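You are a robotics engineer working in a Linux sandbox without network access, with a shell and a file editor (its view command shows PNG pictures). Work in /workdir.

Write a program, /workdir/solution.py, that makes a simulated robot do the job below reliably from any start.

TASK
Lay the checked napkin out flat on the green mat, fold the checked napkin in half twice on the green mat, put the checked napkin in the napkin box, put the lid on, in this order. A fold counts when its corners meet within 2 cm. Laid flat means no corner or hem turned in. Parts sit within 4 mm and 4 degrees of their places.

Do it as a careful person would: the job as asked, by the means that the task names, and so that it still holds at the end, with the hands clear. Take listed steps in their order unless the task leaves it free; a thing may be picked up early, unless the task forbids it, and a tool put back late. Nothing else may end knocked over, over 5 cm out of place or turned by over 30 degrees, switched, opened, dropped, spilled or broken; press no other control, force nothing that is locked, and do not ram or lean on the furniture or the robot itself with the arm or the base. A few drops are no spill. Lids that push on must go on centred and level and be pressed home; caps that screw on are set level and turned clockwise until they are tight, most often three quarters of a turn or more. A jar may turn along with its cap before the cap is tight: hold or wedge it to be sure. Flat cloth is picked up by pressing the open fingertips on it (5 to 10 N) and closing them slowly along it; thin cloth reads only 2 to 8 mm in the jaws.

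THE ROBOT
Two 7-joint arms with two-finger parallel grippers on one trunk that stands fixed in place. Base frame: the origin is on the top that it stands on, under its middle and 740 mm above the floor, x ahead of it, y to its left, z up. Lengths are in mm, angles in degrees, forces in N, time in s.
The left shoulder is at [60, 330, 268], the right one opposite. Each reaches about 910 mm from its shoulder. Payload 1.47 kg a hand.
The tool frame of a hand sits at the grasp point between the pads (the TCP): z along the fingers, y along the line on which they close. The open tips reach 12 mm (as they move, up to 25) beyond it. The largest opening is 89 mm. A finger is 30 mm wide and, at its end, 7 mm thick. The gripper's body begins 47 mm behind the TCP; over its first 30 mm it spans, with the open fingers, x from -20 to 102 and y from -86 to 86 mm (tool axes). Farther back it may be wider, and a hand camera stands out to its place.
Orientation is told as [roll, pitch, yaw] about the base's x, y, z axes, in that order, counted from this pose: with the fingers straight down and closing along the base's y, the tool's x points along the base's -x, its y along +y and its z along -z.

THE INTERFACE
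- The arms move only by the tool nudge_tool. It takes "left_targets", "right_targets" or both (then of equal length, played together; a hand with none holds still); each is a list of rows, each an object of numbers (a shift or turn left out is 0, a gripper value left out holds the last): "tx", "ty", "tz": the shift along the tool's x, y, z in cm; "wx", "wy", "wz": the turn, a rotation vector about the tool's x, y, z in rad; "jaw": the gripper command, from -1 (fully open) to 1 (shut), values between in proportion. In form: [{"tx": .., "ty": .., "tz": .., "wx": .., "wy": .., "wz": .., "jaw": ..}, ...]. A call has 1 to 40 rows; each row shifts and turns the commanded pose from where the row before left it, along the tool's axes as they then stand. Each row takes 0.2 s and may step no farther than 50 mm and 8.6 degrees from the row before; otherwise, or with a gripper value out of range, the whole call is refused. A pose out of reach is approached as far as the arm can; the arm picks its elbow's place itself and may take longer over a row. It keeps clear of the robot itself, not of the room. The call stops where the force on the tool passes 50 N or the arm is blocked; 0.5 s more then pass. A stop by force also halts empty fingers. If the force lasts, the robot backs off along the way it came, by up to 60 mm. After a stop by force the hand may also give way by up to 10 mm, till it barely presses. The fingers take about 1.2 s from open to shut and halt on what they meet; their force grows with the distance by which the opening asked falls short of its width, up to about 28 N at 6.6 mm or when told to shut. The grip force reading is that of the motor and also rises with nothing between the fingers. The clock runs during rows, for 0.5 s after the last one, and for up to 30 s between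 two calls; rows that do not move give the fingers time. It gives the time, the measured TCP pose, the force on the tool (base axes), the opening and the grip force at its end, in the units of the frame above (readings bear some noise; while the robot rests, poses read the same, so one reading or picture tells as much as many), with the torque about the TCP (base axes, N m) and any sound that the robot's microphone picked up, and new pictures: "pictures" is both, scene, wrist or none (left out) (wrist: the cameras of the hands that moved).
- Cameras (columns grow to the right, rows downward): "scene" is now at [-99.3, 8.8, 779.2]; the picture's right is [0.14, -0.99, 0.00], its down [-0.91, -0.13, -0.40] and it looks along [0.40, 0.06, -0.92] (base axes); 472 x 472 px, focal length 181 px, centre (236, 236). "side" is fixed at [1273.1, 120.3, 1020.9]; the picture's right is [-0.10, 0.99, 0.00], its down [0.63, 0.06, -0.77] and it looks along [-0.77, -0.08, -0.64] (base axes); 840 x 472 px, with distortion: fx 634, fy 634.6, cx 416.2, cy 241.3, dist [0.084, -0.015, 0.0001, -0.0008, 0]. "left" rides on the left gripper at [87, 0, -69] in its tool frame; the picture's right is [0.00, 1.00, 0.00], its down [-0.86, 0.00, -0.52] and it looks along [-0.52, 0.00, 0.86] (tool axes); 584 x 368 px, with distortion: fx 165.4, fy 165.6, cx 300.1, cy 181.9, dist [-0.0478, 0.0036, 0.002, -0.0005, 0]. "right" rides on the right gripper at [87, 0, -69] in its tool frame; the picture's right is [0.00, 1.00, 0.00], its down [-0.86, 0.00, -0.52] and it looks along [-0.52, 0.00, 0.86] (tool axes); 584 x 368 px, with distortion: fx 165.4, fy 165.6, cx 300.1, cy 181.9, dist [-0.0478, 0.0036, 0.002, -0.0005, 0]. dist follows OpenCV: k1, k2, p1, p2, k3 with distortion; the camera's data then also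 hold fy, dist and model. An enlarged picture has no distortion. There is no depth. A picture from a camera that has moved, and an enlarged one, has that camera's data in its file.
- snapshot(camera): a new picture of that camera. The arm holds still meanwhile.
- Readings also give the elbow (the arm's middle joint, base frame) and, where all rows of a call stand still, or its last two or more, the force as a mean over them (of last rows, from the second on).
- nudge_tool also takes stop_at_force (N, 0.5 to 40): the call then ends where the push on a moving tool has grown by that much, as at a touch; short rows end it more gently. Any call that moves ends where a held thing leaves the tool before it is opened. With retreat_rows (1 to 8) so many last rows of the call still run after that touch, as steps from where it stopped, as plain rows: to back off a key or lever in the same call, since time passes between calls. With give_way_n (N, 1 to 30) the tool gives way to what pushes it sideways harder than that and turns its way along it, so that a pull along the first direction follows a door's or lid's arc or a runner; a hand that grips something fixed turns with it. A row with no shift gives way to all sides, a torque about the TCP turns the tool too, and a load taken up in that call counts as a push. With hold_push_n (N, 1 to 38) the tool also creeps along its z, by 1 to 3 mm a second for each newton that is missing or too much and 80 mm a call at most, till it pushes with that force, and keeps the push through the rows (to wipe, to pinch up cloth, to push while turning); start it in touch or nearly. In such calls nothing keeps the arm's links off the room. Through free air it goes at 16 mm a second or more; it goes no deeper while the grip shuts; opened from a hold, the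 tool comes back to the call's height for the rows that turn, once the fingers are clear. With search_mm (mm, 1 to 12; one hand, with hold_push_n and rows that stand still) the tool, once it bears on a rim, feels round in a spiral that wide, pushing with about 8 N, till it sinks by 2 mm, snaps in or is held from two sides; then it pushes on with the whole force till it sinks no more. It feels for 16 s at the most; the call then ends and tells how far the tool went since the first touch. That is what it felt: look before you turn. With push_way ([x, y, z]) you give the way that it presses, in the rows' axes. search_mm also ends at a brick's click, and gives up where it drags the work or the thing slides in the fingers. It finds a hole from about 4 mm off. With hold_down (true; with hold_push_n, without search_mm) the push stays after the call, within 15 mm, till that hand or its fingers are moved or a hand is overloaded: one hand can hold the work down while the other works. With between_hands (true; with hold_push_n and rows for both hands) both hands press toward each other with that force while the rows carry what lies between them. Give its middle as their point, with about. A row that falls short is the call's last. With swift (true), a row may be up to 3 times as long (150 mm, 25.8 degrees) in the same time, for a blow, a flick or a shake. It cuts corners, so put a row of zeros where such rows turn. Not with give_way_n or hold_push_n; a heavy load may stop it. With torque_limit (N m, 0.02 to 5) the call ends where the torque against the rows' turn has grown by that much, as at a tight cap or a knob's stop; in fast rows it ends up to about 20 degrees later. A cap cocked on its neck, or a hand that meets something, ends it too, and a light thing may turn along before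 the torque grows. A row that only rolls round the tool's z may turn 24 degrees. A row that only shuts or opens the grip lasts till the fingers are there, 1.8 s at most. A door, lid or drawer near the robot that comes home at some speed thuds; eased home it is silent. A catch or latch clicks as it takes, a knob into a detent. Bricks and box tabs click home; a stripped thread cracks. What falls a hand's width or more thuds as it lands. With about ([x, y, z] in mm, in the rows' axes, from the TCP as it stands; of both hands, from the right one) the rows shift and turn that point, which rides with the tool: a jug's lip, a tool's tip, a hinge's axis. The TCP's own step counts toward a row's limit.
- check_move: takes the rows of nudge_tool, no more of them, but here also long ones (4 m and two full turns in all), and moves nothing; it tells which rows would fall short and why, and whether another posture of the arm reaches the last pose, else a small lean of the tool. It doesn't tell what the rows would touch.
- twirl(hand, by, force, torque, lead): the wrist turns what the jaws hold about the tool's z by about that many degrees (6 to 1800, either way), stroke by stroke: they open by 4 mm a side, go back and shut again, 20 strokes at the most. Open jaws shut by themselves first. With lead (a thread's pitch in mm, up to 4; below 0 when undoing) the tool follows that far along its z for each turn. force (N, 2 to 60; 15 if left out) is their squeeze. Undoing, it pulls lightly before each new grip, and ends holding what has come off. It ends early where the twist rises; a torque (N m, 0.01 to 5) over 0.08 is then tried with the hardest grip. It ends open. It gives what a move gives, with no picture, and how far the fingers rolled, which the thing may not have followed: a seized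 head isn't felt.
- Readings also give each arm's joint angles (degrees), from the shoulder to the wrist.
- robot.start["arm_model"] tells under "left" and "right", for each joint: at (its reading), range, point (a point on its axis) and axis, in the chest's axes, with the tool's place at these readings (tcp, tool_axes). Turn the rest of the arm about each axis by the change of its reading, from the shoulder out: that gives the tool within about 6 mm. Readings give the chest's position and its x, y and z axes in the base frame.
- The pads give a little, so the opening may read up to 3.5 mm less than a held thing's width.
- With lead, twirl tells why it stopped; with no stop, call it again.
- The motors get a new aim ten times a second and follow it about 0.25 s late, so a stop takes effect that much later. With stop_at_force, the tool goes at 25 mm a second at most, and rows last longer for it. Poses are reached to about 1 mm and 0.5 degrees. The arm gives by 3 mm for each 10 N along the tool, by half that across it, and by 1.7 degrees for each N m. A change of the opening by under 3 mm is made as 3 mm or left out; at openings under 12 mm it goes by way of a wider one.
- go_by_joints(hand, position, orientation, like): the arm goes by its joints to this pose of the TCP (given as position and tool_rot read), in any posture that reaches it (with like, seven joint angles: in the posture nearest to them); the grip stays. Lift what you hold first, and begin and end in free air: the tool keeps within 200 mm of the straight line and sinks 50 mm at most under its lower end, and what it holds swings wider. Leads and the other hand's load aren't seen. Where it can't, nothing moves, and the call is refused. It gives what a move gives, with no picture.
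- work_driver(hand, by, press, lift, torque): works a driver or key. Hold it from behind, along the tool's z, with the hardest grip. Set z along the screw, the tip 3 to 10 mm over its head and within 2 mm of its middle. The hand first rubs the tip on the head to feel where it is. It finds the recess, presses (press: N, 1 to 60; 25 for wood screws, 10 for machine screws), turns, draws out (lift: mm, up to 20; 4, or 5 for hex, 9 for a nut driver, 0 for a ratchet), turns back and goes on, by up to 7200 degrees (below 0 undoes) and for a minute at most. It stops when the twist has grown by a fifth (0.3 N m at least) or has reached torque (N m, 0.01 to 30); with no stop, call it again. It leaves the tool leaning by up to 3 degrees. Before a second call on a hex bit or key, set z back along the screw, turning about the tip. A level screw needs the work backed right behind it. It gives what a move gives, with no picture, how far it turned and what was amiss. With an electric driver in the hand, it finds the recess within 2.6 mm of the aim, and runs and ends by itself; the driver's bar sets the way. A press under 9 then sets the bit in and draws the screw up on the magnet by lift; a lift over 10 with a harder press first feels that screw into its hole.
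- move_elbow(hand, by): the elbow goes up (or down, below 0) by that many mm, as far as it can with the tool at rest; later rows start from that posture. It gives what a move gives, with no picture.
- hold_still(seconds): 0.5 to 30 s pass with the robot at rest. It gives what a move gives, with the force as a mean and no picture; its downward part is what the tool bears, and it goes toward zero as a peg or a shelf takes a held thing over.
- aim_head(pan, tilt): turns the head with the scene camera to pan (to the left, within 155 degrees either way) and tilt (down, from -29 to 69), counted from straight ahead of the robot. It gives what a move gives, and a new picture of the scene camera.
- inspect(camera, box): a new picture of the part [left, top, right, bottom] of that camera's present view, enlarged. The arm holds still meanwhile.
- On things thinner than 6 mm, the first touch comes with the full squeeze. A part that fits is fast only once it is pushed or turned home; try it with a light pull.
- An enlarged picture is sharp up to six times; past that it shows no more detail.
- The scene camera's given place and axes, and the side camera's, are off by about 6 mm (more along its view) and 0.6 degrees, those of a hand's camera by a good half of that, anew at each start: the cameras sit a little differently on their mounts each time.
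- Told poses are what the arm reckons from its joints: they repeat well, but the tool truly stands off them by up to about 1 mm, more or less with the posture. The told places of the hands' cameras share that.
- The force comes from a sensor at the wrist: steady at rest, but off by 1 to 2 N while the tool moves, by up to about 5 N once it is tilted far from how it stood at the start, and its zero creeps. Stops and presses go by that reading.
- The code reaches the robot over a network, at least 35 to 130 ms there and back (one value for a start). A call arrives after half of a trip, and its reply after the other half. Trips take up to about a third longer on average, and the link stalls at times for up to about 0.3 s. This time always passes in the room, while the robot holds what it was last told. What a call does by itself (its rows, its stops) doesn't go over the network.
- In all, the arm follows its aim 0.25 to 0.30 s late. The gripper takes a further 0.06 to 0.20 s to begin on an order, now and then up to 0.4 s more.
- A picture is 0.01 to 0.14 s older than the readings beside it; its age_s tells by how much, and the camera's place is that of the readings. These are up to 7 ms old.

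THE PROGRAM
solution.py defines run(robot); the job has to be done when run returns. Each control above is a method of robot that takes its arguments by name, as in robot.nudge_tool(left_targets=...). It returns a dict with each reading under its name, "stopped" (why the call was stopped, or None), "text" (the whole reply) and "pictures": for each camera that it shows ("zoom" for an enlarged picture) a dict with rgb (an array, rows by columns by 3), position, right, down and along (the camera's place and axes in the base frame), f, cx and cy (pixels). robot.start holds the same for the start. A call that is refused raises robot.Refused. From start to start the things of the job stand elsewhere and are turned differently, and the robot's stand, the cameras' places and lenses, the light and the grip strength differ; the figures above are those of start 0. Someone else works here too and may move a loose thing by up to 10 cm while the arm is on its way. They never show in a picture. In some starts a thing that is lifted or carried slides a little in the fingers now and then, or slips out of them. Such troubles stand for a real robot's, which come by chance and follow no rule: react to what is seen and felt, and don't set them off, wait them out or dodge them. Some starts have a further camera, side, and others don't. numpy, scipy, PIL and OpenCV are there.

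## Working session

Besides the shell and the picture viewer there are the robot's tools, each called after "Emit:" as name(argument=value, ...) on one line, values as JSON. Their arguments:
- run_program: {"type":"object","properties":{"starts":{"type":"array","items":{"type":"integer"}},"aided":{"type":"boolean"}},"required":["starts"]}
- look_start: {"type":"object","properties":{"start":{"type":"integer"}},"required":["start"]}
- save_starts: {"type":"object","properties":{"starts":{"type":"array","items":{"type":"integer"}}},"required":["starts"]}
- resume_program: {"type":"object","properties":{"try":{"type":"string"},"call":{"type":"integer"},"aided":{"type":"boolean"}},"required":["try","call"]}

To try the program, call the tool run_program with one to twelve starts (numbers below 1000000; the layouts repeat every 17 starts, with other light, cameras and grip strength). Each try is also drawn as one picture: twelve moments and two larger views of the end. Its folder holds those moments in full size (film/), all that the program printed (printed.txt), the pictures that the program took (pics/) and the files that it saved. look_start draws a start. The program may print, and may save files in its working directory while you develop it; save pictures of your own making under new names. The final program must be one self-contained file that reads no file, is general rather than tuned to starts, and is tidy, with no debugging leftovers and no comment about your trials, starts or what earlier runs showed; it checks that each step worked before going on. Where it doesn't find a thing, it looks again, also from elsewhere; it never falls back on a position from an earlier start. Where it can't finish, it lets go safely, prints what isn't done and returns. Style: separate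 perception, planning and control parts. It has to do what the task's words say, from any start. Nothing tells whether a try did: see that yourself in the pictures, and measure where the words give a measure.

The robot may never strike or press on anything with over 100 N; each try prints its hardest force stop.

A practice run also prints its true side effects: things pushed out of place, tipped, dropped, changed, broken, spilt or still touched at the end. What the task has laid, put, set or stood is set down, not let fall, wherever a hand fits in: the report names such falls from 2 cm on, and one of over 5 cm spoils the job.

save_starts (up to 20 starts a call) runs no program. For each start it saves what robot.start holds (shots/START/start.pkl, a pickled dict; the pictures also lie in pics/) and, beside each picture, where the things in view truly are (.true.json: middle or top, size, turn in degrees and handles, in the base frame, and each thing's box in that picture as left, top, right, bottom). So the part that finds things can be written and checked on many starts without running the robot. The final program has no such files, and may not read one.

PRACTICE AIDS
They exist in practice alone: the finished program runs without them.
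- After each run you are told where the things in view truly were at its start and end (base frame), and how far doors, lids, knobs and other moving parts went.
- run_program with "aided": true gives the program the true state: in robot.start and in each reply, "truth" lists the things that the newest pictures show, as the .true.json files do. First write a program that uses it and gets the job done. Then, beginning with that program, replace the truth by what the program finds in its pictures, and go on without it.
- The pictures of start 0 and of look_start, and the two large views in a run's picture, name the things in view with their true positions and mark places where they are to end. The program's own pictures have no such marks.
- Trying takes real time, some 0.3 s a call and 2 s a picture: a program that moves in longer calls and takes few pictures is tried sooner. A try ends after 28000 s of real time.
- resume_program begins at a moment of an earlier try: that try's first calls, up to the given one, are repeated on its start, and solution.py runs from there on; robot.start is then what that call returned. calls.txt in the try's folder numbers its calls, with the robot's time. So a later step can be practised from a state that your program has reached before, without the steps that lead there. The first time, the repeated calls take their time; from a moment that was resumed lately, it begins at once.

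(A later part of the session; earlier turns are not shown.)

```bash
cd /workdir; cat src/d_control.py
```

```text
# ======================================================================================
# Control
# ======================================================================================

WIDE_OPEN = 89.
PINCH_OPENINGS = {'hem': 26., 'loose': 32., 'tip': 30., 'heap': 44., 'middle': 30.}
COMPLIANCE = np.array([0.15, 0.15, 0.3])    # how far the arm gives for each newton


class Arms:
    """Moves the hands along stances and keeps track of their commanded poses."""

    def __init__(self, robot):
        self.robot = robot
        self.readings = dict(robot.start)
        self.aim = {hand: self.measured(hand) for hand in HANDS}

    def call(self, control, **arguments):
        try:
            reply = getattr(self.robot, control)(**arguments)
        except self.robot.Refused as refusal:
            raise Setback(f'{control} was refused: {refusal}')
        self.readings.update(reply)
        return reply

    def measured(self, hand):
        turn = Rotation.from_euler('xyz', self.readings[f'{hand}_tool_rot'], degrees=True)
        axis = turn.apply(UP)
        lean = unit(np.cross(UP, axis)) * np.degrees(np.arccos(np.clip(axis[2], -1, 1)))
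        yaw = (Rotation.from_rotvec(lean, degrees=True).inv() * turn).as_rotvec(degrees=True)[2]
        position = self.readings[f'{hand}_position']
        wound = self.readings[f'{hand}_joint angles'][6] * (1 if hand == 'left' else -1)
        expected = easy_yaw(hand, position) + wound
        return pose_at(position, position[2], expected + wrap(yaw - expected), lean)

    def opening(self, hand):
        return self.readings[f'{hand}_opening']

    def push(self, hand):
        return self.readings[f'{hand}_force'][2]

    def holds(self, hand):
        return self.opening(hand) > 0.5

    def squeezes(self, hand):
        return self.readings[f'{hand}_gripper_force'] > 10

    def stance(self, hands, xy=(0., 0.), z=0.):
        return {hand: shifted(self.aim[hand], xy, z) for hand in hands}

    def rows(self, stances, openings, step, turn):
        """The stances, each with its opening, and as many between them as keep the steps and turns small."""
        rows, last = [], self.aim
        for stance, jaws in zip(stances, openings):
            change = {hand: pose - last[hand] for hand, pose in stance.items()}
            count = int(max(max(length(c[:3]) / step, length(c[3:]) / turn) for c in change.values())) + 1
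            rows += [({hand: last[hand] + change[hand] * (k + 1) / count for hand in stance}, jaws)
                     for k in range(count)]
            last = stance
        return rows

    def targets(self, rows):
        """The rows as the robot takes them."""
        targets, last = {f'{hand}_targets': [] for hand in rows[0][0]}, self.aim
        for stance, jaws in rows:
            for hand, pose in stance.items():
                axes = tool_axes(last[hand])
                shift = axes.T @ (pose - last[hand])[:3] / 10
                turn = Rotation.from_matrix(axes.T @ tool_axes(pose)).as_rotvec()
                row = dict(zip(('tx', 'ty', 'tz', 'wx', 'wy', 'wz'), map(float, [*shift, *turn])))
                if jaws is not None:
                    row['jaw'] = float(np.clip(1 - 2 * jaws / WIDE_OPEN, -1, 1))
                targets[f'{hand}_targets'].append(row)
            last = stance
        return targets

    def reaches(self, stances):
        """Whether the robot finds the stances within reach from where the hands are."""
        rows = self.rows(stances, [None] * len(stances), step=400, turn=90)
        return 'fall short' not in self.call('check_move', **self.targets(rows))['text']

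    def move(self, stances, opening=None, step=40., may_stop=False, guarded=True, **options):
        """Moves through the stances; `opening` is one for all of them or a list. Tells whether it was stopped."""
        rows = self.rows(stances, opening if isinstance(opening, list) else [opening] * len(stances), step, 8.4)
        if guarded and min(pair_slack({**self.aim, **stance}) for stance, _ in rows) < min(pair_slack(self.aim), 0) - 12:
            raise Setback('the hands would come too close to each other')
        for first in range(0, len(rows), 40):
            stopped = self.send(rows[first:first + 40], options)
            if stopped and not may_stop:
                raise Setback(stopped)
            if stopped:
                return True
        return False

    def send(self, rows, options):
        stopped = self.call('nudge_tool', **self.targets(rows), **options)['stopped']
        for hand, aim in rows[-1][0].items():
            pose = self.measured(hand)
            pose[:3] -= COMPLIANCE * self.readings[f'{hand}_force']
            error = pose - aim
            if 'hold_push_n' not in options and (length(error[:3]) > 15 or length(error[3:]) > 6):
                stopped = stopped or f'the {hand} hand fell short of its aim'
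            self.aim[hand] = aim + error * (1 if stopped else np.array([1, 1, 1, 0.3, 0.3, 0.3]))
        return stopped

    def wait(self, hands, rows=1, opening=None, **options):
        self.move([self.stance(hands)] * rows, opening, **options)

    def travel(self, goal, opening=WIDE_OPEN):
        """Takes empty hands through free air; a hand with no goal goes out of the way."""
        goal = {**REST, **goal}
        stances = plan_travel(self.aim, goal)
        self.move(stances, [None] + [opening] * (len(stances) - 1), step=49)

    def press(self, hands, force):
        for _ in range(4):
            self.wait(hands, 2, hold_push_n=force)
            if all(self.push(hand) > 0.5 * force for hand in hands):
                return

    def pinch(self, stance, kind):
        """Presses the open fingers onto the cloth and shuts them; this takes the top layer alone."""
        opening = PINCH_OPENINGS[kind]
        for height in (18, 7) if kind == 'heap' else ():
            self.move([lifted(stance, 60), lifted(stance, height)], opening, step=20)
            self.wait(stance, opening=0)
            self.move([self.stance(stance, z=14)], may_stop=True)
            if all(map(self.holds, stance)):
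                return
        for wider in (0, 8, 16):
            self.move([lifted(stance, 14), lifted(stance, 2.5)], opening + wider)
            self.press(stance, 5 + wider / 5)
            self.wait(stance, opening=0, hold_push_n=5 + wider / 5)
            self.move([self.stance(stance, z=14)], may_stop=True)
            stance = {hand: pose for hand, pose in stance.items() if not self.holds(hand)}
            if not stance:
                return
        raise Setback('the fingers are empty')

    def straddle(self, stance, opening, height):
        """Shuts the fingers on a ridge from both sides, just above the cloth around it; this takes all layers."""
        self.move([lifted(stance, 40), lifted(stance, height)], opening, step=20)
        for wider in (None, 18, 26):
            if wider:
                self.wait(stance, 3, wider)
            self.wait(stance, opening=0, may_stop=True)
            DEV.note('INFO straddle', [self.opening(hand) for hand in stance])
            if all(self.opening(hand) < 6 for hand in stance):
                break
        self.move([self.stance(stance, z=14)], may_stop=True)
        if not all(map(self.holds, stance)):
            raise Setback('the fingers are empty')

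    def scoop(self, grasp):
        """Pins the cloth with the inner fingers while the outer ones push its edge up; this takes all layers."""
        openings = [float(opening) for opening in np.repeat(np.arange(grasp.hold.depth + 10, 11, -5), 2)] + [0.] * 5
        stances = [grasp.pinning(max(opening, 4)) for opening in openings]
        self.move([lifted(stances[0], 40), lifted(stances[0], 6)], openings[0], step=25)
        self.press(grasp.yaws, 5)
        sink = {hand: self.aim[hand][2] - pose[2] for hand, pose in stances[0].items()}
        self.move([{hand: shifted(pose, z=sink[hand]) for hand, pose in stance.items()} for stance in stances], openings)
        self.move([self.stance(grasp.yaws, z=16)], may_stop=True)
        DEV.note('INFO scoop', sink, [self.opening(hand) for hand in grasp.yaws])
        if not all(map(self.holds, grasp.yaws)):
            raise Setback('the fingers are empty')

    def stretch(self, widest):
        """Parts the hands until the cloth between them is taut, and tells how far apart they may be."""
        apart = self.aim['left'][:2] - self.aim['right'][:2]
        half = unit(apart) * max(widest - length(apart), 0) / 2
        self.move([{'left': shifted(self.aim['left'], half), 'right': shifted(self.aim['right'], -half)}],
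                  step=3.5, may_stop=True, stop_at_force=2.5)
        if not all(map(self.holds, HANDS)):
            raise Setback('the cloth has slipped from the fingers')
        return length(self.aim['left'][:2] - self.aim['right'][:2]) - 6

    def smooth_out(self, hands, stroke):
        """Opens the fingers while they press, which undoes their pinch, and draws the cloth along."""
        self.press(hands, 3)
        self.move([self.stance(hands)] * 3 + [self.stance(hands, stroke), self.stance(hands, stroke, 30)],
                  [12, 19, 26, None, None], step=8)

    def let_fall_outward(self, hands, inward):
        """Opens the hands by their outer fingers alone, so that the held edge falls outward, and rises."""
        openings = [12., 20., 28., 28.]
        self.move([self.stance(hands, -inward * o / 2) for o in openings] + [self.stance(hands, -14 * inward, 32)],
                  openings + [None], step=15)


class Eyes:
    """Takes pictures, and keeps what it has learnt about the mounts of the hands' cameras."""

    def __init__(self, arms):
        self.arms = arms
        self.mounts = {camera: np.zeros(6) for camera in (*HANDS, 'scene')}

    def snapshot(self, camera):
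        return View(self.arms.call('snapshot', camera=camera)['pictures'][camera], self.mounts[camera])

    def close_up(self, camera, points, view=None):
        """An enlarged view that shows the points, as far as the camera's present view has them."""
        view = view or self.snapshot(camera)
        pixels = view.project(points)
        pixels = pixels[np.isfinite(pixels).all(1)]
        size = view.picture['rgb'].shape[1::-1]
        low = np.clip(pixels.min(0, initial=1e4), 0, size)
        high = np.clip(pixels.max(0, initial=-1e4), 0, size)
        if min(high - low) < 12:
            return view
        reply = self.arms.call('inspect', camera=camera, box=[int(v) for v in (*low, *high)])
        return View(reply['pictures']['zoom'], self.mounts[camera])

    def turn_head(self, pan, tilt):
        return View(self.arms.call('aim_head', pan=pan, tilt=tilt)['pictures']['scene'])
```

```bash
cd /workdir; cat src/e_job.py
```

```text
# ======================================================================================
# The job
# ======================================================================================

OWN_HAND = {'box': 'left', 'lid': 'right'}
STEPS = ('lay the napkin flat', 'fold it in half', 'fold it in half again', 'put it in the box', 'put the lid on')
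HEAD_TURNS = ((0, 58), (25, 55), (-25, 55), (0, 40))


class Job:
    def __init__(self, robot):
        self.arms = Arms(robot)
        self.eyes = Eyes(self.arms)
        self.mat = None
        self.blocks = {}
        self.homes = {}
        self.history = []
        self.done = 0

    # ----- looking --------------------------------------------------------------------

    def search(self, find):
        """What a finder makes of the head camera's pictures, tried with the head turned several ways."""
        self.arms.travel({})
        for pan, tilt in HEAD_TURNS:
            found = find(self.eyes.turn_head(pan, tilt))
            if found is not None:
                return found
        found = find(self.view_from('right', survey_pose(np.array([420., -60.]))))
        if found is None:
            raise GiveUp('something that the job needs is not to be seen')
        return found

    def view_from(self, hand, pose):
        self.arms.travel({hand: pose})
        return self.eyes.snapshot(hand)

    def picture_of(self, block, hand, view):
        return self.eyes.close_up(hand, replace(block, side=block.side + 50).vertices(), view).picture

    def locate(self, name, hand, yaw=None):
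        """Measures the box or the lid from straight above, following it if it has been moved."""
        for attempt in range(5):
            block = self.blocks[name]
            view = self.view_from(hand, hover_pose(hand, block.centre, 230, yaw))
            rough = find_blocks(view).get(name)
            fitted = rough and fit_block([self.picture_of(rough, hand, view)], rough, self.eyes.mounts[hand])
            if fitted:
                found = fitted[0]
            else:
                found = rough or self.search(lambda seen: find_blocks(seen).get(name))
            self.blocks[name] = replace(found, yaw=block.yaw + wrap(found.yaw - block.yaw, 90))
            DEV.note('locate', name, bool(fitted), self.blocks[name])
            if fitted and length(found.centre - block.centre) < 40:
                return self.blocks[name]
        raise Setback(f'the {name} could not be measured')

    def calibrate(self, name):
        """Finds how a hand's camera sits on its mount, from views of a block at several turns and heights."""
        hand = OWN_HAND[name]
        for attempt in range(3):
            block = self.locate(name, hand)
            middle = easy_yaw(hand, block.centre)
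            poses = [hover_pose(hand, block.centre + shift, z, middle + turn) for shift, z, turn in
                     (((50, 0), 340, 75), ((0, 0), 190, 75), ((0, 0), 190, -75), ((-40, 0), 340, -75))]
            pictures = [self.picture_of(block, hand, self.view_from(hand, pose)) for pose in poses]
            fitted = fit_block(pictures, replace(block, side=(BOX if name == 'box' else LID).side),
                               self.eyes.mounts[hand], calibrate=True, reaches=(12, 6, 3, 3))
            DEV.note('calibrate', name, fitted)
            if fitted and length(fitted[0].centre - block.centre) < 12:
                self.blocks[name], self.eyes.mounts[hand] = fitted
                return

    def survey(self):
        """Looks at the napkin from above, once nothing else is in the way; beside the mat if it is not on it."""
        for shift in ((0, 0), (-30, -120), (-30, 100)):
            pose = survey_pose(work_centre(self.mat) + shift)
            view = self.view_from('right', pose)
            for name, block in intruders(find_blocks(view), self.blocks, self.mat).items():
                DEV.note('MOVED', name, block)
                self.blocks[name] = block
                self.park(name)
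                view = self.view_from('right', pose)
            cloth = self.cloth_within('right', self.mat.low - 30, self.mat.high + 30, view)
            if cloth:
                return cloth
        box = self.blocks['box'].centre
        view = self.view_from('left', hover_pose('left', box - [60, 80], 370))
        cloth = self.cloth_within('left', np.array([150, box[1] - 330]), box + 250, view)
        if not cloth:
            raise GiveUp('the napkin is not to be seen')
        return cloth

    def cloth_within(self, hand, low, high, view=None, least=0.1):
        rim = at_height(list(itertools.product(*zip(low, high))), 0)
        cloth = find_cloth(self.eyes.close_up(hand, rim, view), self.mat, window=(low, high))
        DEV.show(cloth) if cloth else None
        return cloth if cloth and cloth.share > least else None

    # ----- box and lid ----------------------------------------------------------------

    def take(self, name, hand, grip):
        opening = 26 if name == 'box' else 72
        self.arms.travel({hand: raised(grip)}, opening)
        self.arms.move([{hand: shifted(grip, z=32 if name == 'box' else 20)}])
        self.arms.move([{hand: grip}], step=5, stop_at_force=8)
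        self.arms.wait([hand], opening=0)
        if not self.arms.holds(hand) or (self.arms.opening(hand) > 30) != (name == 'lid'):
            raise Setback(f'the grip on the {name} failed')

    def release(self, hand):
        self.arms.wait([hand], opening=min(self.arms.opening(hand) + 24, WIDE_OPEN), may_stop=True)
        self.arms.move([{hand: raised(self.arms.aim[hand])}], step=25, may_stop=True)

    def set_down(self, hand):
        """Lowers the box or the lid, if a hand still holds it, until it stands, and lets go."""
        self.arms.wait([hand], 3, may_stop=True)
        pose = self.arms.aim[hand]
        if self.arms.holds(hand) and self.arms.squeezes(hand):
            self.arms.move([{hand: pose_at(pose, 38, pose[3])}], step=3, may_stop=True, stop_at_force=3)
        self.release(hand)

    def carry(self, name, hand, goal, obstacles=(), cloth=None):
        """Brings the box or the lid to a goal, just clear of the table, and sees that it got there."""
        for attempt in range(6):
            try:
                block = self.locate(name, hand)
                if length(block.centre - goal.centre) < 12 and abs(block.yaw - goal.yaw) < 5:
                    return
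                others = [b.corners() for other, b in self.blocks.items() if other != name]
                route = plan_route(block, goal, others + list(obstacles), self.mat)
                poses = route and plan_carry(name, block, route, hand, cloth)
                if not poses:
                    raise GiveUp(f'there is no way to carry the {name}')
                self.take(name, hand, poses[0])
                self.homes.setdefault(name, block)
                try:
                    self.arms.move([{hand: shifted(pose, z=8)} for pose in poses], step=30)
                    self.arms.move([{hand: poses[-1]}], step=3, may_stop=True, stop_at_force=3)
                finally:
                    self.blocks[name] = carried(block, poses[0], self.arms.aim[hand])
                self.release(hand)
            except Setback as setback:
                DEV.note('SETBACK', setback)
                self.set_down(hand)
        raise GiveUp(f'the {name} could not be moved')

    def park(self, name, cloth=None):
        """Puts the box or the lid on a free place beside the work."""
        hand, block = OWN_HAND[name], self.blocks[name]
        view = self.view_from(hand, hover_pose(hand, block.centre, 340))
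        places, own = parking_places(name, block, self.mat), replace(block, side=260).corners()
        free = [p for p in places if clutter(view, replace(p, side=p.side + 50).corners(), own) < 0.03]
        self.carry(name, hand, free[0] if free else max(places, key=lambda p: p.centre[0]), cloth=cloth)

    def clear_mat(self):
        self.mat = self.search(find_mat)
        for name in OWN_HAND:
            self.blocks[name] = self.search(lambda view: find_blocks(view).get(name))
        for name in OWN_HAND:
            self.calibrate(name)
        overview = self.view_from('right', survey_pose(work_centre(self.mat)))
        self.mat = find_mat(overview) or self.mat
        DEV.note('mat', self.mat)
        for name in OWN_HAND:
            self.park(name, find_cloth(overview, self.mat))

    # ----- laying flat ----------------------------------------------------------------

    def let_go(self):
        """Lowers whatever cloth the hands still hold onto the mat, opens them and lifts them clear."""
        arms, anyway = self.arms, dict(may_stop=True, guarded=False)
        holding = [hand for hand in HANDS if arms.opening(hand) < 12 and arms.holds(hand) and arms.aim[hand][2] > 45]
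        empty = [hand for hand in HANDS if hand not in holding]
        if empty:
            arms.wait(empty, 2, max(30, *map(arms.opening, empty)), **anyway)
            arms.move([{hand: raised(arms.aim[hand]) for hand in empty}], **anyway)
        if holding:
            if empty:
                arms.move(plan_travel(arms.aim, {**arms.aim, empty[0]: REST[empty[0]]}), **anyway)
            middle = np.mean([arms.aim[hand][:2] for hand in holding], 0)
            shift = np.clip(middle, work_centre(self.mat) - 70, work_centre(self.mat) + 70) - middle
            over = arms.stance(holding, shift)
            arms.move([over, {hand: pose_at(pose, TIP + 12, pose[3]) for hand, pose in over.items()}], step=25, **anyway)
            arms.wait(holding, 2, 30, **anyway)
            arms.move([{hand: raised(arms.aim[hand]) for hand in holding}], **anyway)

    def approach(self, lays, opening=None):
        """Brings the hands over the grasp of the first of the lays that the robot can carry out."""
        for lay in itertools.islice(lays, 12):
            start = lay.grasp.start
            try:
                self.arms.travel(lifted(start, FREE_HEIGHT - TIP), opening or PINCH_OPENINGS[lay.hold.kind])
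            except Setback as setback:
                DEV.note('SETBACK approach', setback)
                continue
            if self.arms.reaches([start] + lay.lift() + lay.stances()):
                DEV.plan(lay)
                return lay
        raise Setback('the napkin is out of reach')

    def lay_out(self, lay):
        """Lifts the napkin by a hold, draws it taut between the hands and trails it out on the mat."""
        arms, hands = self.arms, lay.grasp.yaws
        arms.pinch(lay.grasp.start, lay.hold.kind)
        arms.move(lay.lift())
        gap = arms.stretch(lay.hold.width - 2 * INSET + 14) if len(hands) == 2 else arms.wait(hands, 3)
        DEV.note('gap', lay.grasp.gap, '->', gap)
        arms.move(lay.stances(gap), step=25)
        if lay.hold.kind == 'hem':
            arms.smooth_out(hands, 25 * lay.course)
        else:
            arms.move([arms.stance(hands)] * 3 + [arms.stance(hands, z=40)], PINCH_OPENINGS[lay.hold.kind], step=15)
        self.history.append(lay)

    def lay_flat(self):
        """Unfolds the napkin until it lies flat on the mat, and gives it as it then lies."""
        touches = setbacks = 0
        for attempt in range(30):
            try:
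                cloth = self.survey()
                DEV.stage(self, 'unfold')
                flaw = unevenness(cloth)
                if flaw <= max(touches - 2, 0) and self.mat.margin(outer_square(cloth)) > 0:
                    return cloth
                touches += flaw < 30
                holds = unfolding_holds(cloth, self.blocks, self.history)
                self.lay_out(self.approach(plan_unfolding(holds[setbacks % len(holds):], self.mat)))
                setbacks = 0
            except Setback as setback:
                DEV.note('SETBACK', setback)
                setbacks += 1
                self.let_go()
        raise GiveUp('the napkin would not lie flat')

    # ----- folding --------------------------------------------------------------------

    def hang_and_lay(self, lay):
        """Lifts the napkin until both halves hang, trails it onto the mat and looks at it."""
        self.arms.move(lay.lift(), step=25)
        self.arms.wait(HANDS, 3)
        DEV.corners(self, lay, 'hang')
        self.arms.move(lay.stances(), step=15)
        DEV.corners(self, lay, 'landed')
        self.arms.let_fall_outward(HANDS, -lay.course)
        return self.survey()

    def fold_once(self, cloth):
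        """Gives the folded napkin and the way from its hems to its crease."""
        lay = self.approach(first_folds(cloth, self.mat, self.blocks))
        DEV.corners(self, lay, 'before')
        self.arms.pinch(lay.grasp.start, 'middle')
        DEV.corners(self, lay, 'pinched')
        cloth = self.hang_and_lay(lay)
        DEV.corners(self, lay, 'end')
        DEV.stage(self, 'folded once', lay.course)
        if not is_folded(cloth, 1):
            raise Setback('the first fold is askew')
        return cloth, lay.course

    def fold_again(self, cloth, toward_crease):
        """A pinch at the crease raises both layers into a ridge, whose far end the other hand then takes."""
        lay = self.approach(second_folds(cloth, toward_crease, self.mat, self.blocks))
        at_crease, at_hems = ({hand: pose} for hand, pose in lay.grasp.start.items())
        DEV.corners(self, lay, 'before')
        self.arms.pinch(at_crease, 'middle')
        self.arms.move([lifted(at_crease, 50)], step=10)
        DEV.corners(self, lay, 'tent')
        self.arms.straddle(at_hems, 44, 5)
        self.arms.move([lifted(lay.grasp.start, 50)], step=12)
        DEV.corners(self, lay, 'pinched')
        cloth = self.hang_and_lay(lay)
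        DEV.corners(self, lay, 'end')
        DEV.stage(self, 'folded twice', lay.course)
        if not is_folded(cloth, 2):
            raise Setback('the second fold is askew')
        return cloth, lay.course

    # ----- packing --------------------------------------------------------------------

    def pack(self, cloth, toward_crease):
        box = self.locate('box', 'left')
        lay = self.approach(plan_packing(cloth, toward_crease, box), BITE + 10)
        DEV.corners(self, lay, 'before')
        self.arms.scoop(lay.grasp)
        DEV.corners(self, lay, 'pinched')
        self.arms.move(lay.lift(), step=30)
        DEV.corners(self, lay, 'hang')
        self.arms.move(lay.stances(), step=15)
        DEV.corners(self, lay, 'landed')
        self.arms.let_fall_outward(lay.grasp.yaws, -lay.course)
        box = self.locate('box', 'left')
        view = self.view_from('left', hover_pose('left', box.centre - 87 * unit(box.centre - SHOULDER['left']), 260))
        DEV.stage(self, 'packed')
        DEV.save(view, 'packed')
        DEV.corners(self, lay, 'end')
        if not lies_in_box(view, box):
            raise Setback('the napkin does not lie folded in the box')

    def fold_and_pack(self):
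        for attempt in range(4):
            try:
                self.done = 0
                cloth = self.lay_flat()
                self.done, self.history = 1, []
                cloth, toward_crease = self.fold_once(cloth)
                self.done = 2
                cloth, toward_crease = self.fold_again(cloth, toward_crease)
                self.done = 3
                self.pack(cloth, toward_crease)
                self.done = 4
                return
            except Setback as setback:
                DEV.note('SETBACK round', setback)
                self.let_go()
        raise GiveUp('the napkin would not stay as it was laid')

    # ----- closing the box ------------------------------------------------------------

    def lid_in_hand(self, hand, lid, grip):
        """Measures where the lid hangs in the fingers."""
        pose = self.arms.measured(hand)
        rise = pose[2] - grip[2]
        expected = replace(carried(lid, grip, pose), foot=rise, top=LID.top + rise)
        fitted = fit_block([self.eyes.snapshot(hand).picture], expected, self.eyes.mounts[hand], reaches=(14, 6, 3))
        DEV.note('in hand', expected.centre, expected.yaw, fitted and (fitted[0].centre, fitted[0].yaw))
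        return fitted[0] if fitted else expected

    def put_lid_on(self, hand):
        """Tells whether the lid went home; if it did not, it is put back on the table."""
        arms, box, lid = self.arms, self.locate('box', hand), self.locate('lid', hand)
        plan = plan_capping(lid, box, hand)
        if plan is None:
            raise Setback('the lid is out of reach')
        grip, seat = plan
        self.take('lid', hand, grip)
        route = [{hand: shifted(riding_pose(grip, lid, place), z=z)} for place, z in plan_lid_route(lid, seat, box, self.mat)]
        try:
            arms.move(route + route[-1:], step=25)
        finally:
            self.blocks['lid'] = carried(lid, grip, arms.aim[hand])
        over = riding_pose(arms.measured(hand), self.lid_in_hand(hand, lid, grip), seat)
        arms.move([{hand: over}])
        arms.move([{hand: pose_at(over, grip[2] + 15, over[3])}], step=3, may_stop=True, stop_at_force=6)
        for force in (8, 18):
            arms.wait([hand], 5, hold_push_n=force)
            DEV.note('skirt', arms.measured(hand)[2] - grip[2])
        seated = arms.measured(hand)[2] - grip[2] < 25
        if not seated:
            arms.move([{hand: over}] + route[::-1], step=25)
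            arms.move([{hand: grip}], step=3, may_stop=True, stop_at_force=3)
            self.blocks['lid'] = lid
        self.release(hand)
        return seated

    def close_box(self):
        """Brings the box back to where it stood and puts the lid on, handing the lid over if need be."""
        self.carry('box', 'left', self.homes.get('box', self.blocks['box']))
        DEV.stage(self, 'box home')
        for attempt in range(7):
            hand = next((h for h in HANDS[::-1] if plan_capping(self.blocks['lid'], self.blocks['box'], h)), None)
            try:
                if hand is None:
                    self.carry('lid', 'right', relay_place(self.blocks['lid'], self.blocks['box'], self.mat))
                elif self.put_lid_on(hand):
                    self.done = 5
                    return
            except Setback as setback:
                DEV.note('SETBACK lid', setback)
                self.set_down(hand or 'right')
        raise GiveUp('the lid would not go on')


def run(robot):
    job = Job(robot)
    try:
        job.clear_mat()
        job.fold_and_pack()
        job.close_box()
        job.arms.travel({})
    except (Setback, GiveUp) as reason:
        DEV.note('TROUBLE', reason)
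        job.let_go()
        if job.done < len(STEPS):
            print(f'Not done: {", ".join(STEPS[job.done:])}; {reason}.')
```

```bash
cd /workdir; cat src/b_see.py
```

```text
# ======================================================================================
# Perception
# ======================================================================================

NAPKIN = 308.
STRIPE = 19.4          # the napkin's middle lines run between two of its stripes
BOX = Block(np.zeros(2), 0., side=202., top=40.)
LID = Block(np.zeros(2), 0., side=212., top=24.)
BOX_INSIDE = 196.


class View:
    """A picture with its camera; `mount` corrects the camera's place and turn in its own axes."""

    def __init__(self, picture, mount=np.zeros(6)):
        axes = np.array([picture[name] for name in ('right', 'down', 'along')], float)
        self.picture = picture
        self.origin = np.asarray(picture['position'], float) + mount[:3] @ axes
        self.axes = Rotation.from_rotvec(mount[3:], degrees=True).as_matrix() @ axes

    def project(self, points):
        lens = self.picture
        x, y, z = np.moveaxis((np.asarray(points, float) - self.origin) @ self.axes.T, -1, 0)
        z = np.where(z > 0.35 * np.hypot(x, y), z, np.nan)
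        x, y = x / z, y / z
        k1, k2, p1, p2, k3 = lens.get('dist', np.zeros(5))
        r = x * x + y * y
        gain = 1 + k1 * r + k2 * r ** 2 + k3 * r ** 3
        u = x * gain + 2 * p1 * x * y + p2 * (r + 2 * x * x)
        v = y * gain + p1 * (r + 2 * y * y) + 2 * p2 * x * y
        return np.stack([lens['f'] * u + lens['cx'], lens.get('fy', lens['f']) * v + lens['cy']], -1)

    def colours(self, pixels):
        """The colours at a grid of pixels; black outside the picture."""
        pixels = np.nan_to_num(pixels, nan=-9).astype(np.float32) - 0.5
        return cv2.remap(self.picture['rgb'].astype(np.float32), pixels[..., 0], pixels[..., 1],
                         cv2.INTER_LINEAR)


class TopView:
    """A picture mapped onto a level plane; rows run along x and columns along y."""

    def __init__(self, view, low, high, z=0., step=1.):
        self.low, self.step = np.asarray(low, float), step
        self.xy = np.stack(np.meshgrid(np.arange(low[0], high[0], step), np.arange(low[1], high[1], step),
                                       indexing='ij'), -1)
        self.rgb = view.colours(view.project(at_height(self.xy, z)))
        self.seen = self.rgb.sum(-1) > 0

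    def places(self, contour):
        return self.low + contour.reshape(-1, 2)[:, ::-1] * self.step

    def inside(self, polygon):
        pixels = np.round((polygon - self.low)[:, ::-1] / self.step).astype(np.int32)
        return cv2.fillPoly(np.zeros(self.seen.shape, np.uint8), [pixels], 1) > 0

    def read(self, layer, places):
        index = np.round((places - self.low) / self.step).astype(int)
        index = np.clip(index, 0, np.array(layer.shape[:2]) - 1)
        return layer[index[..., 0], index[..., 1]]


def greenness(rgb):
    return (rgb[..., 1] - rgb[..., 0]) / (rgb.sum(-1) + 20)


def blueness(rgb):
    return (rgb[..., 2] - np.maximum(rgb[..., 0], rgb[..., 1])) / (rgb.sum(-1) + 20)


def warmth(rgb):
    return (rgb[..., 0] - rgb[..., 2]) / (rgb.sum(-1) + 20)


def is_blue(rgb):
    return (blueness(rgb) > -0.005) & (warmth(rgb) < -0.06)


def is_green(rgb):
    return (greenness(rgb) > 0.05) & (blueness(rgb) < -0.015)


def tidy(mask, operation, size):
    kernel = cv2.getStructuringElement(cv2.MORPH_ELLIPSE, (size, size))
    return cv2.morphologyEx(mask.astype(np.uint8), operation, kernel) > 0


def largest_contour(mask):
    contours = cv2.findContours(mask.astype(np.uint8), cv2.RETR_EXTERNAL, cv2.CHAIN_APPROX_NONE)[0]
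    return max(contours, key=cv2.contourArea, default=None)


# ----- mat, box and lid ---------------------------------------------------------------

TABLE_LOW, TABLE_HIGH = (-30, -780), (840, 780)


@dataclass
class Mat:
    low: np.ndarray
    high: np.ndarray

    @property
    def centre(self):
        return (self.low + self.high) / 2

    def margin(self, points):
        """How far the outermost of the points lies inside the mat."""
        return float(min((points - self.low).min(), (self.high - points).min()))


def find_mat(view):
    top = TopView(view, TABLE_LOW, TABLE_HIGH, step=3.)
    green = tidy(is_green(cv2.GaussianBlur(top.rgb, (0, 0), 1)), cv2.MORPH_OPEN, 3)
    contour = largest_contour(tidy(green, cv2.MORPH_DILATE, 31))
    if contour is None:
        return None
    places = top.xy[green & top.inside(top.places(contour))]
    mat = Mat(np.percentile(places, 0.2, 0) - top.step, np.percentile(places, 99.8, 0) + top.step)
    return mat if min(mat.high - mat.low) > 380 else None


def find_blocks(view):
    """The rough places of the box and the lid, by name, as far as the view shows them."""
    top = TopView(view, TABLE_LOW, TABLE_HIGH, z=LID.top + 6, step=4.)
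    blue = is_blue(top.rgb).astype(np.float32)
    best, best_yaw = np.zeros_like(blue), np.zeros_like(blue)
    grid = np.stack(np.meshgrid(*[np.arange(-46, 47) * top.step] * 2, indexing='ij'), -1)
    for yaw in range(0, 90, 3):
        out = np.abs(turned(grid, -yaw)).max(-1)
        rim, around = (out > 84) & (out < 105), (out > 109) & (out < 128)
        pattern = (rim / rim.sum() - 0.5 * around / around.sum()).astype(np.float32)
        match = cv2.filter2D(blue, -1, pattern, borderType=cv2.BORDER_CONSTANT)
        best_yaw[match > best] = yaw
        best = np.maximum(best, match)
    found = {}
    for _ in range(2):
        peak = np.unravel_index(best.argmax(), best.shape)
        if best[peak] < 0.42:
            break
        centre, yaw = top.xy[peak], float(best_yaw[peak])
        name = 'lid' if has_ribbon(top, centre, yaw) else 'box'
        found.setdefault(name, replace(LID if name == 'lid' else BOX, centre=centre, yaw=yaw))
        best[np.linalg.norm(top.xy - centre, axis=-1) < 190] = 0
    return found


def has_ribbon(top, centre, yaw):
    """Whether a bright cross runs over a blue square."""
    blue = is_blue(top.rgb)
    bright = ~blue & ~is_green(top.rgb) & (top.rgb.sum(-1) > 120)
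    runs, offsets = np.arange(30, 80, 4)[:, None, None], np.arange(-28, 29, 4)[None, :, None]
    arms = fields = 0
    for along in (way(yaw + 90 * k) for k in range(4)):
        arms += top.read(bright, centre + runs * along + offsets * left_of(along)).any(1).mean() > 0.7
        fields += top.read(blue, centre + (48 + offsets / 3) * (along + left_of(along))).mean() > 0.7
    return arms >= 3 and fields >= 2


def block_edges(view, block, reach):
    """Where the outline of a blue block runs in a picture, within `reach` mm of where it is expected.

    Gives, for each find, the two vertices and the share between them, the pixel and its normal.
    """
    vertices = block.vertices()
    foot = view.origin[:2]
    shadow = foot + (vertices[:, :2] - foot) * (view.origin[2] / (view.origin[2] - vertices[:, 2:]))
    hull = cv2.convexHull(shadow.astype(np.float32), returnPoints=False)[:, 0]
    finds = []
    for a, b in zip(hull, np.roll(hull, -1)):
        if a % 4 == b % 4:
            continue
        shares = np.linspace(0.06, 0.94, 30)
        points = vertices[a] + shares[:, None] * (vertices[b] - vertices[a])
        outward = at_height(normal_toward((vertices[b] - vertices[a])[:2], points[15, :2] - block.centre), 0)
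        pixels = view.project(points)
        tangent = view.project(points + unit(vertices[b] - vertices[a])) - pixels
        outer = view.project(points + outward) - pixels
        for share, pixel, along, out in zip(shares, pixels, tangent, outer):
            if np.isfinite([pixel, along, out]).all():
                normal = normal_toward(along, out)
                shift = blue_step(view, pixel, normal, max(reach * (out @ normal), 2.))
                if shift is not None:
                    finds.append((a, b, share, *(pixel + shift * normal), *normal))
    return np.array(finds).reshape(-1, 7)


def blue_step(view, pixel, normal, reach):
    """How many pixels along a normal blue gives way to another colour, or None."""
    steps = np.arange(-reach - 3, reach + 3.01, 0.25)
    rgb = view.colours((pixel + steps[:, None] * normal)[None])[0]
    blue, lit = is_blue(rgb), rgb.sum(-1) > 45
    ends = [i for i in range(10, len(steps) - 11)
            if blue[i - 6:i + 1].all() and not blue[i + 1:i + 9].any() and lit[i + 10]]
    if not ends:
        return None
    i = min(ends, key=lambda k: abs(steps[k]))
    span = rgb[i - 9:i + 10]
    inner, outer = span[:2].mean(0), span[-2:].mean(0)
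    mix = (span - inner) @ (outer - inner) / max((outer - inner) @ (outer - inner), 1.)
    return steps[i + 9] + 0.125 - 0.25 * np.clip(mix, 0, 1).sum()


def edge_misfit(view, block, finds):
    vertices = block.vertices()
    a, b = vertices[finds[:, 0].astype(int)], vertices[finds[:, 1].astype(int)]
    pixels = view.project(a + finds[:, 2:3] * (b - a))
    return np.nan_to_num(((pixels - finds[:, 3:5]) * finds[:, 5:7]).sum(1), nan=200.)


def fit_block(pictures, block, mount, calibrate=False, reaches=(30, 12, 5, 3)):
    """Fits a block to its outline in the pictures, and with `calibrate` the camera's mount too.

    Gives the block and the mount, or None where too little of the outline agrees.
    """
    def unpack(x):
        fitted = replace(block, centre=block.centre + x[:2], yaw=block.yaw + x[2], side=block.side + x[3])
        return fitted, mount + x[4:] if calibrate else mount

    def misfit(x):
        fitted, corrected = unpack(x)
        parts = [edge_misfit(View(p, corrected), fitted, f) for p, f in zip(pictures, finds)]
        return np.concatenate(parts + [x[3:] * prior])

    prior = np.array([1.] + ([0.15] * 3 + [1.5] * 3) * calibrate)
    x = np.zeros(3 + len(prior))
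    for reach in reaches:
        fitted, corrected = unpack(x)
        finds = [block_edges(View(p, corrected), fitted, reach) for p in pictures]
        if sum(map(len, finds)) < 30:
            return None
        x = least_squares(misfit, x, loss='soft_l1' if reach > 10 else 'cauchy', f_scale=0.5).x
    agreeing = np.vstack(finds)[np.abs(misfit(x)[:-len(prior)]) < 1.5]
    sides = np.bincount(agreeing[:, 0].astype(int) % 4, minlength=4)
    return unpack(x) if np.sort(sides)[1] >= 6 else None


def clutter(view, polygon, ignored):
    """The share of a patch of the table, outside an ignored one, on which something is seen to stand."""
    top = TopView(view, polygon.min(0), polygon.max(0), step=5.)
    patch = top.inside(polygon) & ~top.inside(ignored) & (top.rgb.sum(-1) > 200)
    bare = tidy((warmth(top.rgb) > 0.05) | is_green(top.rgb), cv2.MORPH_CLOSE, 3)
    return float((patch & ~bare).sum() / top.inside(polygon).sum())


# ----- napkin -------------------------------------------------------------------------

OUTLINE_STEP = 2.


@dataclass
class Corner:
    """A tip of the cloth's outline; `quality` tells how much it looks like a corner of the napkin."""
    place: np.ndarray
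    index: int
    back: np.ndarray
    ahead: np.ndarray
    angle: float
    quality: float

    @property
    def inward(self):
        return unit(self.back + self.ahead)

    @property
    def clear(self):
        return self.quality > 0.4


@dataclass
class Cloth:
    """The napkin from above; its outline runs anticlockwise."""
    top: TopView
    mask: np.ndarray
    outline: np.ndarray
    weave: np.ndarray
    corners: list = field(default_factory=list)

    @property
    def share(self):
        """How much of the flat napkin's area it covers."""
        return float(self.mask.sum() * self.top.step ** 2) / NAPKIN ** 2

    @property
    def centre(self):
        return self.top.xy[self.mask].mean(0)

    def along_outline(self, index, start, stop):
        """The outline from `start` to `stop` mm after the point `index`; before it where negative."""
        steps = np.arange(start, stop + np.sign(stop - start), np.sign(stop - start) * OUTLINE_STEP)
        return self.outline[(index + np.round(steps / OUTLINE_STEP).astype(int)) % len(self.outline)]

    def covers(self, places):
        return self.top.read(self.mask, np.asarray(places))

    def run_to_edge(self, starts, direction):
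        """How far lines from the starts mostly run before they leave the cloth."""
        steps = np.arange(0, 130, 0.5)
        on_cloth = self.covers(starts[:, None] + steps[:, None] * direction) & (steps < steps[-1])
        return float(np.median(steps[on_cloth.argmin(1)]))

    def corner_near(self, place, inward_a, inward_b, leeway=20):
        """Where the two edges meet that leave a corner near a place roughly along the given ways."""
        for depth, nearest in ((leeway + 10, leeway), (25, 10), (25, 8)):
            offsets = np.arange(nearest, nearest + 27, 3)[:, None]
            for along, across in ((inward_a, inward_b), (inward_b, inward_a)):
                place = place + (depth - self.run_to_edge(place + depth * along + offsets * across, -along)) * along
        return place

    def weave_at(self, place, radius=30):
        near = self.weave[np.linalg.norm(self.top.xy - place, axis=-1) < radius]
        return near.sum() / (np.abs(near).sum() + 1e-6)

    def follows_checks(self, place, along):
        """From 1 where the checks round a place run with a direction to -1 where they run aslant."""
        return float((self.weave_at(place) * np.exp(-4j * np.radians(heading(along)))).real)

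    def along_checks(self, place, along):
        """The run of the checks round a place that is nearest to a direction."""
        return turned(along, wrap(np.angle(self.weave_at(place), deg=True) / 4 - heading(along), 90))

    def between_stripes(self, place, across):
        """The nearest place in a direction where one stripe of the checks ends and the next begins."""
        steps, offsets = np.arange(-38, 39), np.arange(-9, 10)
        patch = self.top.read(self.top.rgb, place + steps[:, None, None] * across + offsets[:, None] * left_of(across))
        shade, window = greenness(patch).mean(1), np.hanning(len(steps))
        wave = (window * (shade - np.average(shade, weights=window))) @ np.exp(1j * np.pi * steps / STRIPE)
        return place + wrap((np.angle(wave) / np.pi + 0.5) * STRIPE, STRIPE) * across


def cloth_mask(top, mat):
    """Where the napkin is: told from the mat by its colour, and from the wood by its pale checks."""
    rgb = cv2.GaussianBlur(top.rgb, (0, 0), 0.8)
    depth = np.minimum((top.xy - mat.low).min(-1), (mat.high - top.xy).min(-1))
    green = is_green(rgb) & (depth > 0)
    if not green.any():
        return np.zeros_like(green)
    limit = 0.3 * np.median(greenness(rgb)[green])
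    not_mat = (greenness(rgb) < limit) & (warmth(rgb) > -0.02) & (rgb.sum(-1) > 60)
    mask = not_mat & (depth > 6)
    wood = (depth < -12) & (warmth(rgb) > 0.1)
    if wood.any():
        pale = not_mat & (depth <= 6) & (warmth(rgb) < 0.55 * np.median(warmth(rgb)[wood]))
        pale = tidy(pale, cv2.MORPH_OPEN, 9)
        mask |= tidy(mask | pale, cv2.MORPH_CLOSE, 35) & not_mat & (depth <= 6)
    for shoulder in SHOULDER.values():
        mask &= np.linalg.norm(top.xy - shoulder, axis=-1) > 95
    return tidy(tidy(mask, cv2.MORPH_OPEN, 5), cv2.MORPH_CLOSE, 5)


def find_cloth(view, mat, z=1., window=None):
    top = TopView(view, *(window or (mat.low - 30, mat.high + 30)), z)
    contour = largest_contour(cloth_mask(top, mat))
    if contour is None or cv2.contourArea(contour) < 2500:
        return None
    mask = cv2.drawContours(np.zeros(top.seen.shape, np.uint8), [contour], -1, 1, -1) > 0
    cloth = Cloth(top, mask, even_outline(top.places(contour)), weave_of(top, mask))
    cloth.corners = find_corners(cloth)
    return cloth


def even_outline(points):
    if np.sum(points[:, 0] * np.roll(points[:, 1], -1) - points[:, 1] * np.roll(points[:, 0], -1)) < 0:
        points = points[::-1]
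    points = sum(np.roll(points, k, 0) for k in range(-2, 3)) / 5
    run = np.concatenate([[0], np.cumsum(np.linalg.norm(np.diff(points, axis=0), axis=1))])
    steps = np.arange(0, run[-1], OUTLINE_STEP)
    return np.stack([np.interp(steps, run, points[:, k]) for k in range(2)], 1)


def weave_of(top, mask):
    """The run of the checks at each place: a complex number with four times their heading."""
    shade = cv2.GaussianBlur(np.log(top.rgb[..., 1:].sum(-1) + 20), (0, 0), 1.5)
    slope = cv2.Sobel(shade, cv2.CV_32F, 0, 1) + 1j * cv2.Sobel(shade, cv2.CV_32F, 1, 0)
    inner = tidy(mask, cv2.MORPH_ERODE, 11)
    strength = np.minimum(np.abs(slope), np.percentile(np.abs(slope)[mask], 85)) ** 2
    return inner * strength * np.exp(4j * np.angle(slope))


def find_corners(cloth):
    outline, span = cloth.outline, int(26 / OUTLINE_STEP)
    back, ahead = np.roll(outline, span, 0) - outline, np.roll(outline, -span, 0) - outline
    angles = np.degrees(np.arctan2(back[:, 1], back[:, 0]) - np.arctan2(ahead[:, 1], ahead[:, 0])) % 360
    sharpest = np.min([np.roll(angles, k) for k in range(-span, span + 1)], 0)
    corners = []
    for index in np.flatnonzero((angles == sharpest) & (angles < 145)):
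        (a, way_a, rough_a), (b, way_b, rough_b) = (
            fit_line(cloth.along_outline(index, sign * 6, sign * 42)) for sign in (-1, 1))
        angle = (heading(way_a) - heading(way_b)) % 360
        place = crossing(a, way_a, b, way_b)
        blunt = length(place - outline[index])
        checks = cloth.follows_checks(outline[index] + 32 * unit(way_a + way_b),
                                      turned(unit(way_a + way_b), 45))
        quality = (np.exp(-((angle - 90) / 24) ** 2 - (max(rough_a, rough_b) / 2.5) ** 2 - (blunt / 10) ** 2)
                   * np.clip(0.4 + checks, 0, 1))
        corners.append(Corner(place if blunt < 5 else outline[index], index, way_a, way_b, angle, quality))
    return corners


def outer_square(cloth):
    """The corners, anticlockwise, of the four straight lines that the outline mostly runs along."""
    rough = cv2.boxPoints(cv2.minAreaRect(cloth.outline.astype(np.float32))).astype(float)
    if left_of(rough[1] - rough[0]) @ (rough[2] - rough[1]) < 0:
        rough = rough[::-1]
    sides = list(zip(rough, np.roll(rough, -1, 0)))
    nearest = np.argmin([distance_to_segment(cloth.outline, a, b) for a, b in sides], 0)
    lines = []
    for k, (a, b) in enumerate(sides):
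        points = cloth.outline[nearest == k]
        if len(points) < 10:
            return rough
        line = cv2.fitLine(points.astype(np.float32), cv2.DIST_HUBER, 0, 0.01, 0.01)[:, 0].astype(float)
        lines.append((line[2:], line[:2]))
    return np.array([crossing(*lines[k - 1], *lines[k]) for k in range(4)])


def cloth_corners(cloth):
    """The corners of a napkin that lies square, in the order of `outer_square`."""
    rough = outer_square(cloth)
    return np.array([cloth.corner_near(p, unit(rough[k - 1] - p), unit(rough[k - 3] - p)) for k, p in enumerate(rough)])


def side_lengths(corners):
    return np.linalg.norm(np.roll(corners, -1, 0) - corners, axis=1)


def straying(cloth, corners):
    """How far the outline strays from a quadrangle."""
    to_sides = [distance_to_segment(cloth.outline, a, b) for a, b in zip(corners, np.roll(corners, -1, 0))]
    return float(np.min(to_sides, 0).max())


def shortfalls(cloth, corners):
    """How far short the outline falls of each corner of a quadrangle."""
    return np.linalg.norm(cloth.outline[:, None] - corners, axis=-1).min(0)


def unevenness(cloth):
    """By how much the outline misses that of the flat napkin; zero or less with no corner or hem turned in."""
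    corners = outer_square(cloth)
    skew = abs(length(corners[0] - corners[2]) - length(corners[1] - corners[3]))
    DEV.note('flat?', side_lengths(corners), 'stray', straying(cloth, corners), 'short', shortfalls(cloth, corners), 'skew', skew, 'share', round(cloth.share, 2).__repr__())
    return max(NAPKIN - 7 - side_lengths(corners).min(), straying(cloth, corners) - 8,
               shortfalls(cloth, corners).max() - 10, (skew - 25) / 3)


def is_folded(cloth, times):
    """Whether the outline is that of the napkin folded in half once or twice, with its edges meeting."""
    corners = outer_square(cloth)
    DEV.note('FOLD', times, side_lengths(corners), straying(cloth, corners), shortfalls(cloth, corners))
    excess = np.sort(side_lengths(corners)) - NAPKIN / np.array([2, 2, times, times])
    return -16 < excess.min() and excess.max() < 24 and excess.mean() < 14 and straying(cloth, corners) < 15


def lies_in_box(view, box):
    """Whether the twice folded napkin lies on the floor of the box, seen from above."""
    top = TopView(view, box.centre - 150, box.centre + 150, box.top)
    warm = top.inside(replace(box, side=BOX_INSIDE + 2).corners()) & (warmth(top.rgb) > -0.02)
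    contour = largest_contour(tidy(warm, cv2.MORPH_OPEN, 7))
    if contour is None:
        return False
    outline = turned(top.places(contour) - box.centre, -box.yaw).astype(np.float32)
    scale = (view.origin[2] - 8) / (view.origin[2] - box.top)
    size = scale * np.array(cv2.minAreaRect(outline)[1])
    filled = scale ** 2 * cv2.contourArea(outline) / max(size.prod(), 1)
    DEV.note('PACK', size, round(filled, 2).__repr__(), np.abs(outline).max())
    return np.abs(outline).max() < BOX_INSIDE / 2 - 1 and size.min() > 135 and size.max() < 184 and filled > 0.8
```

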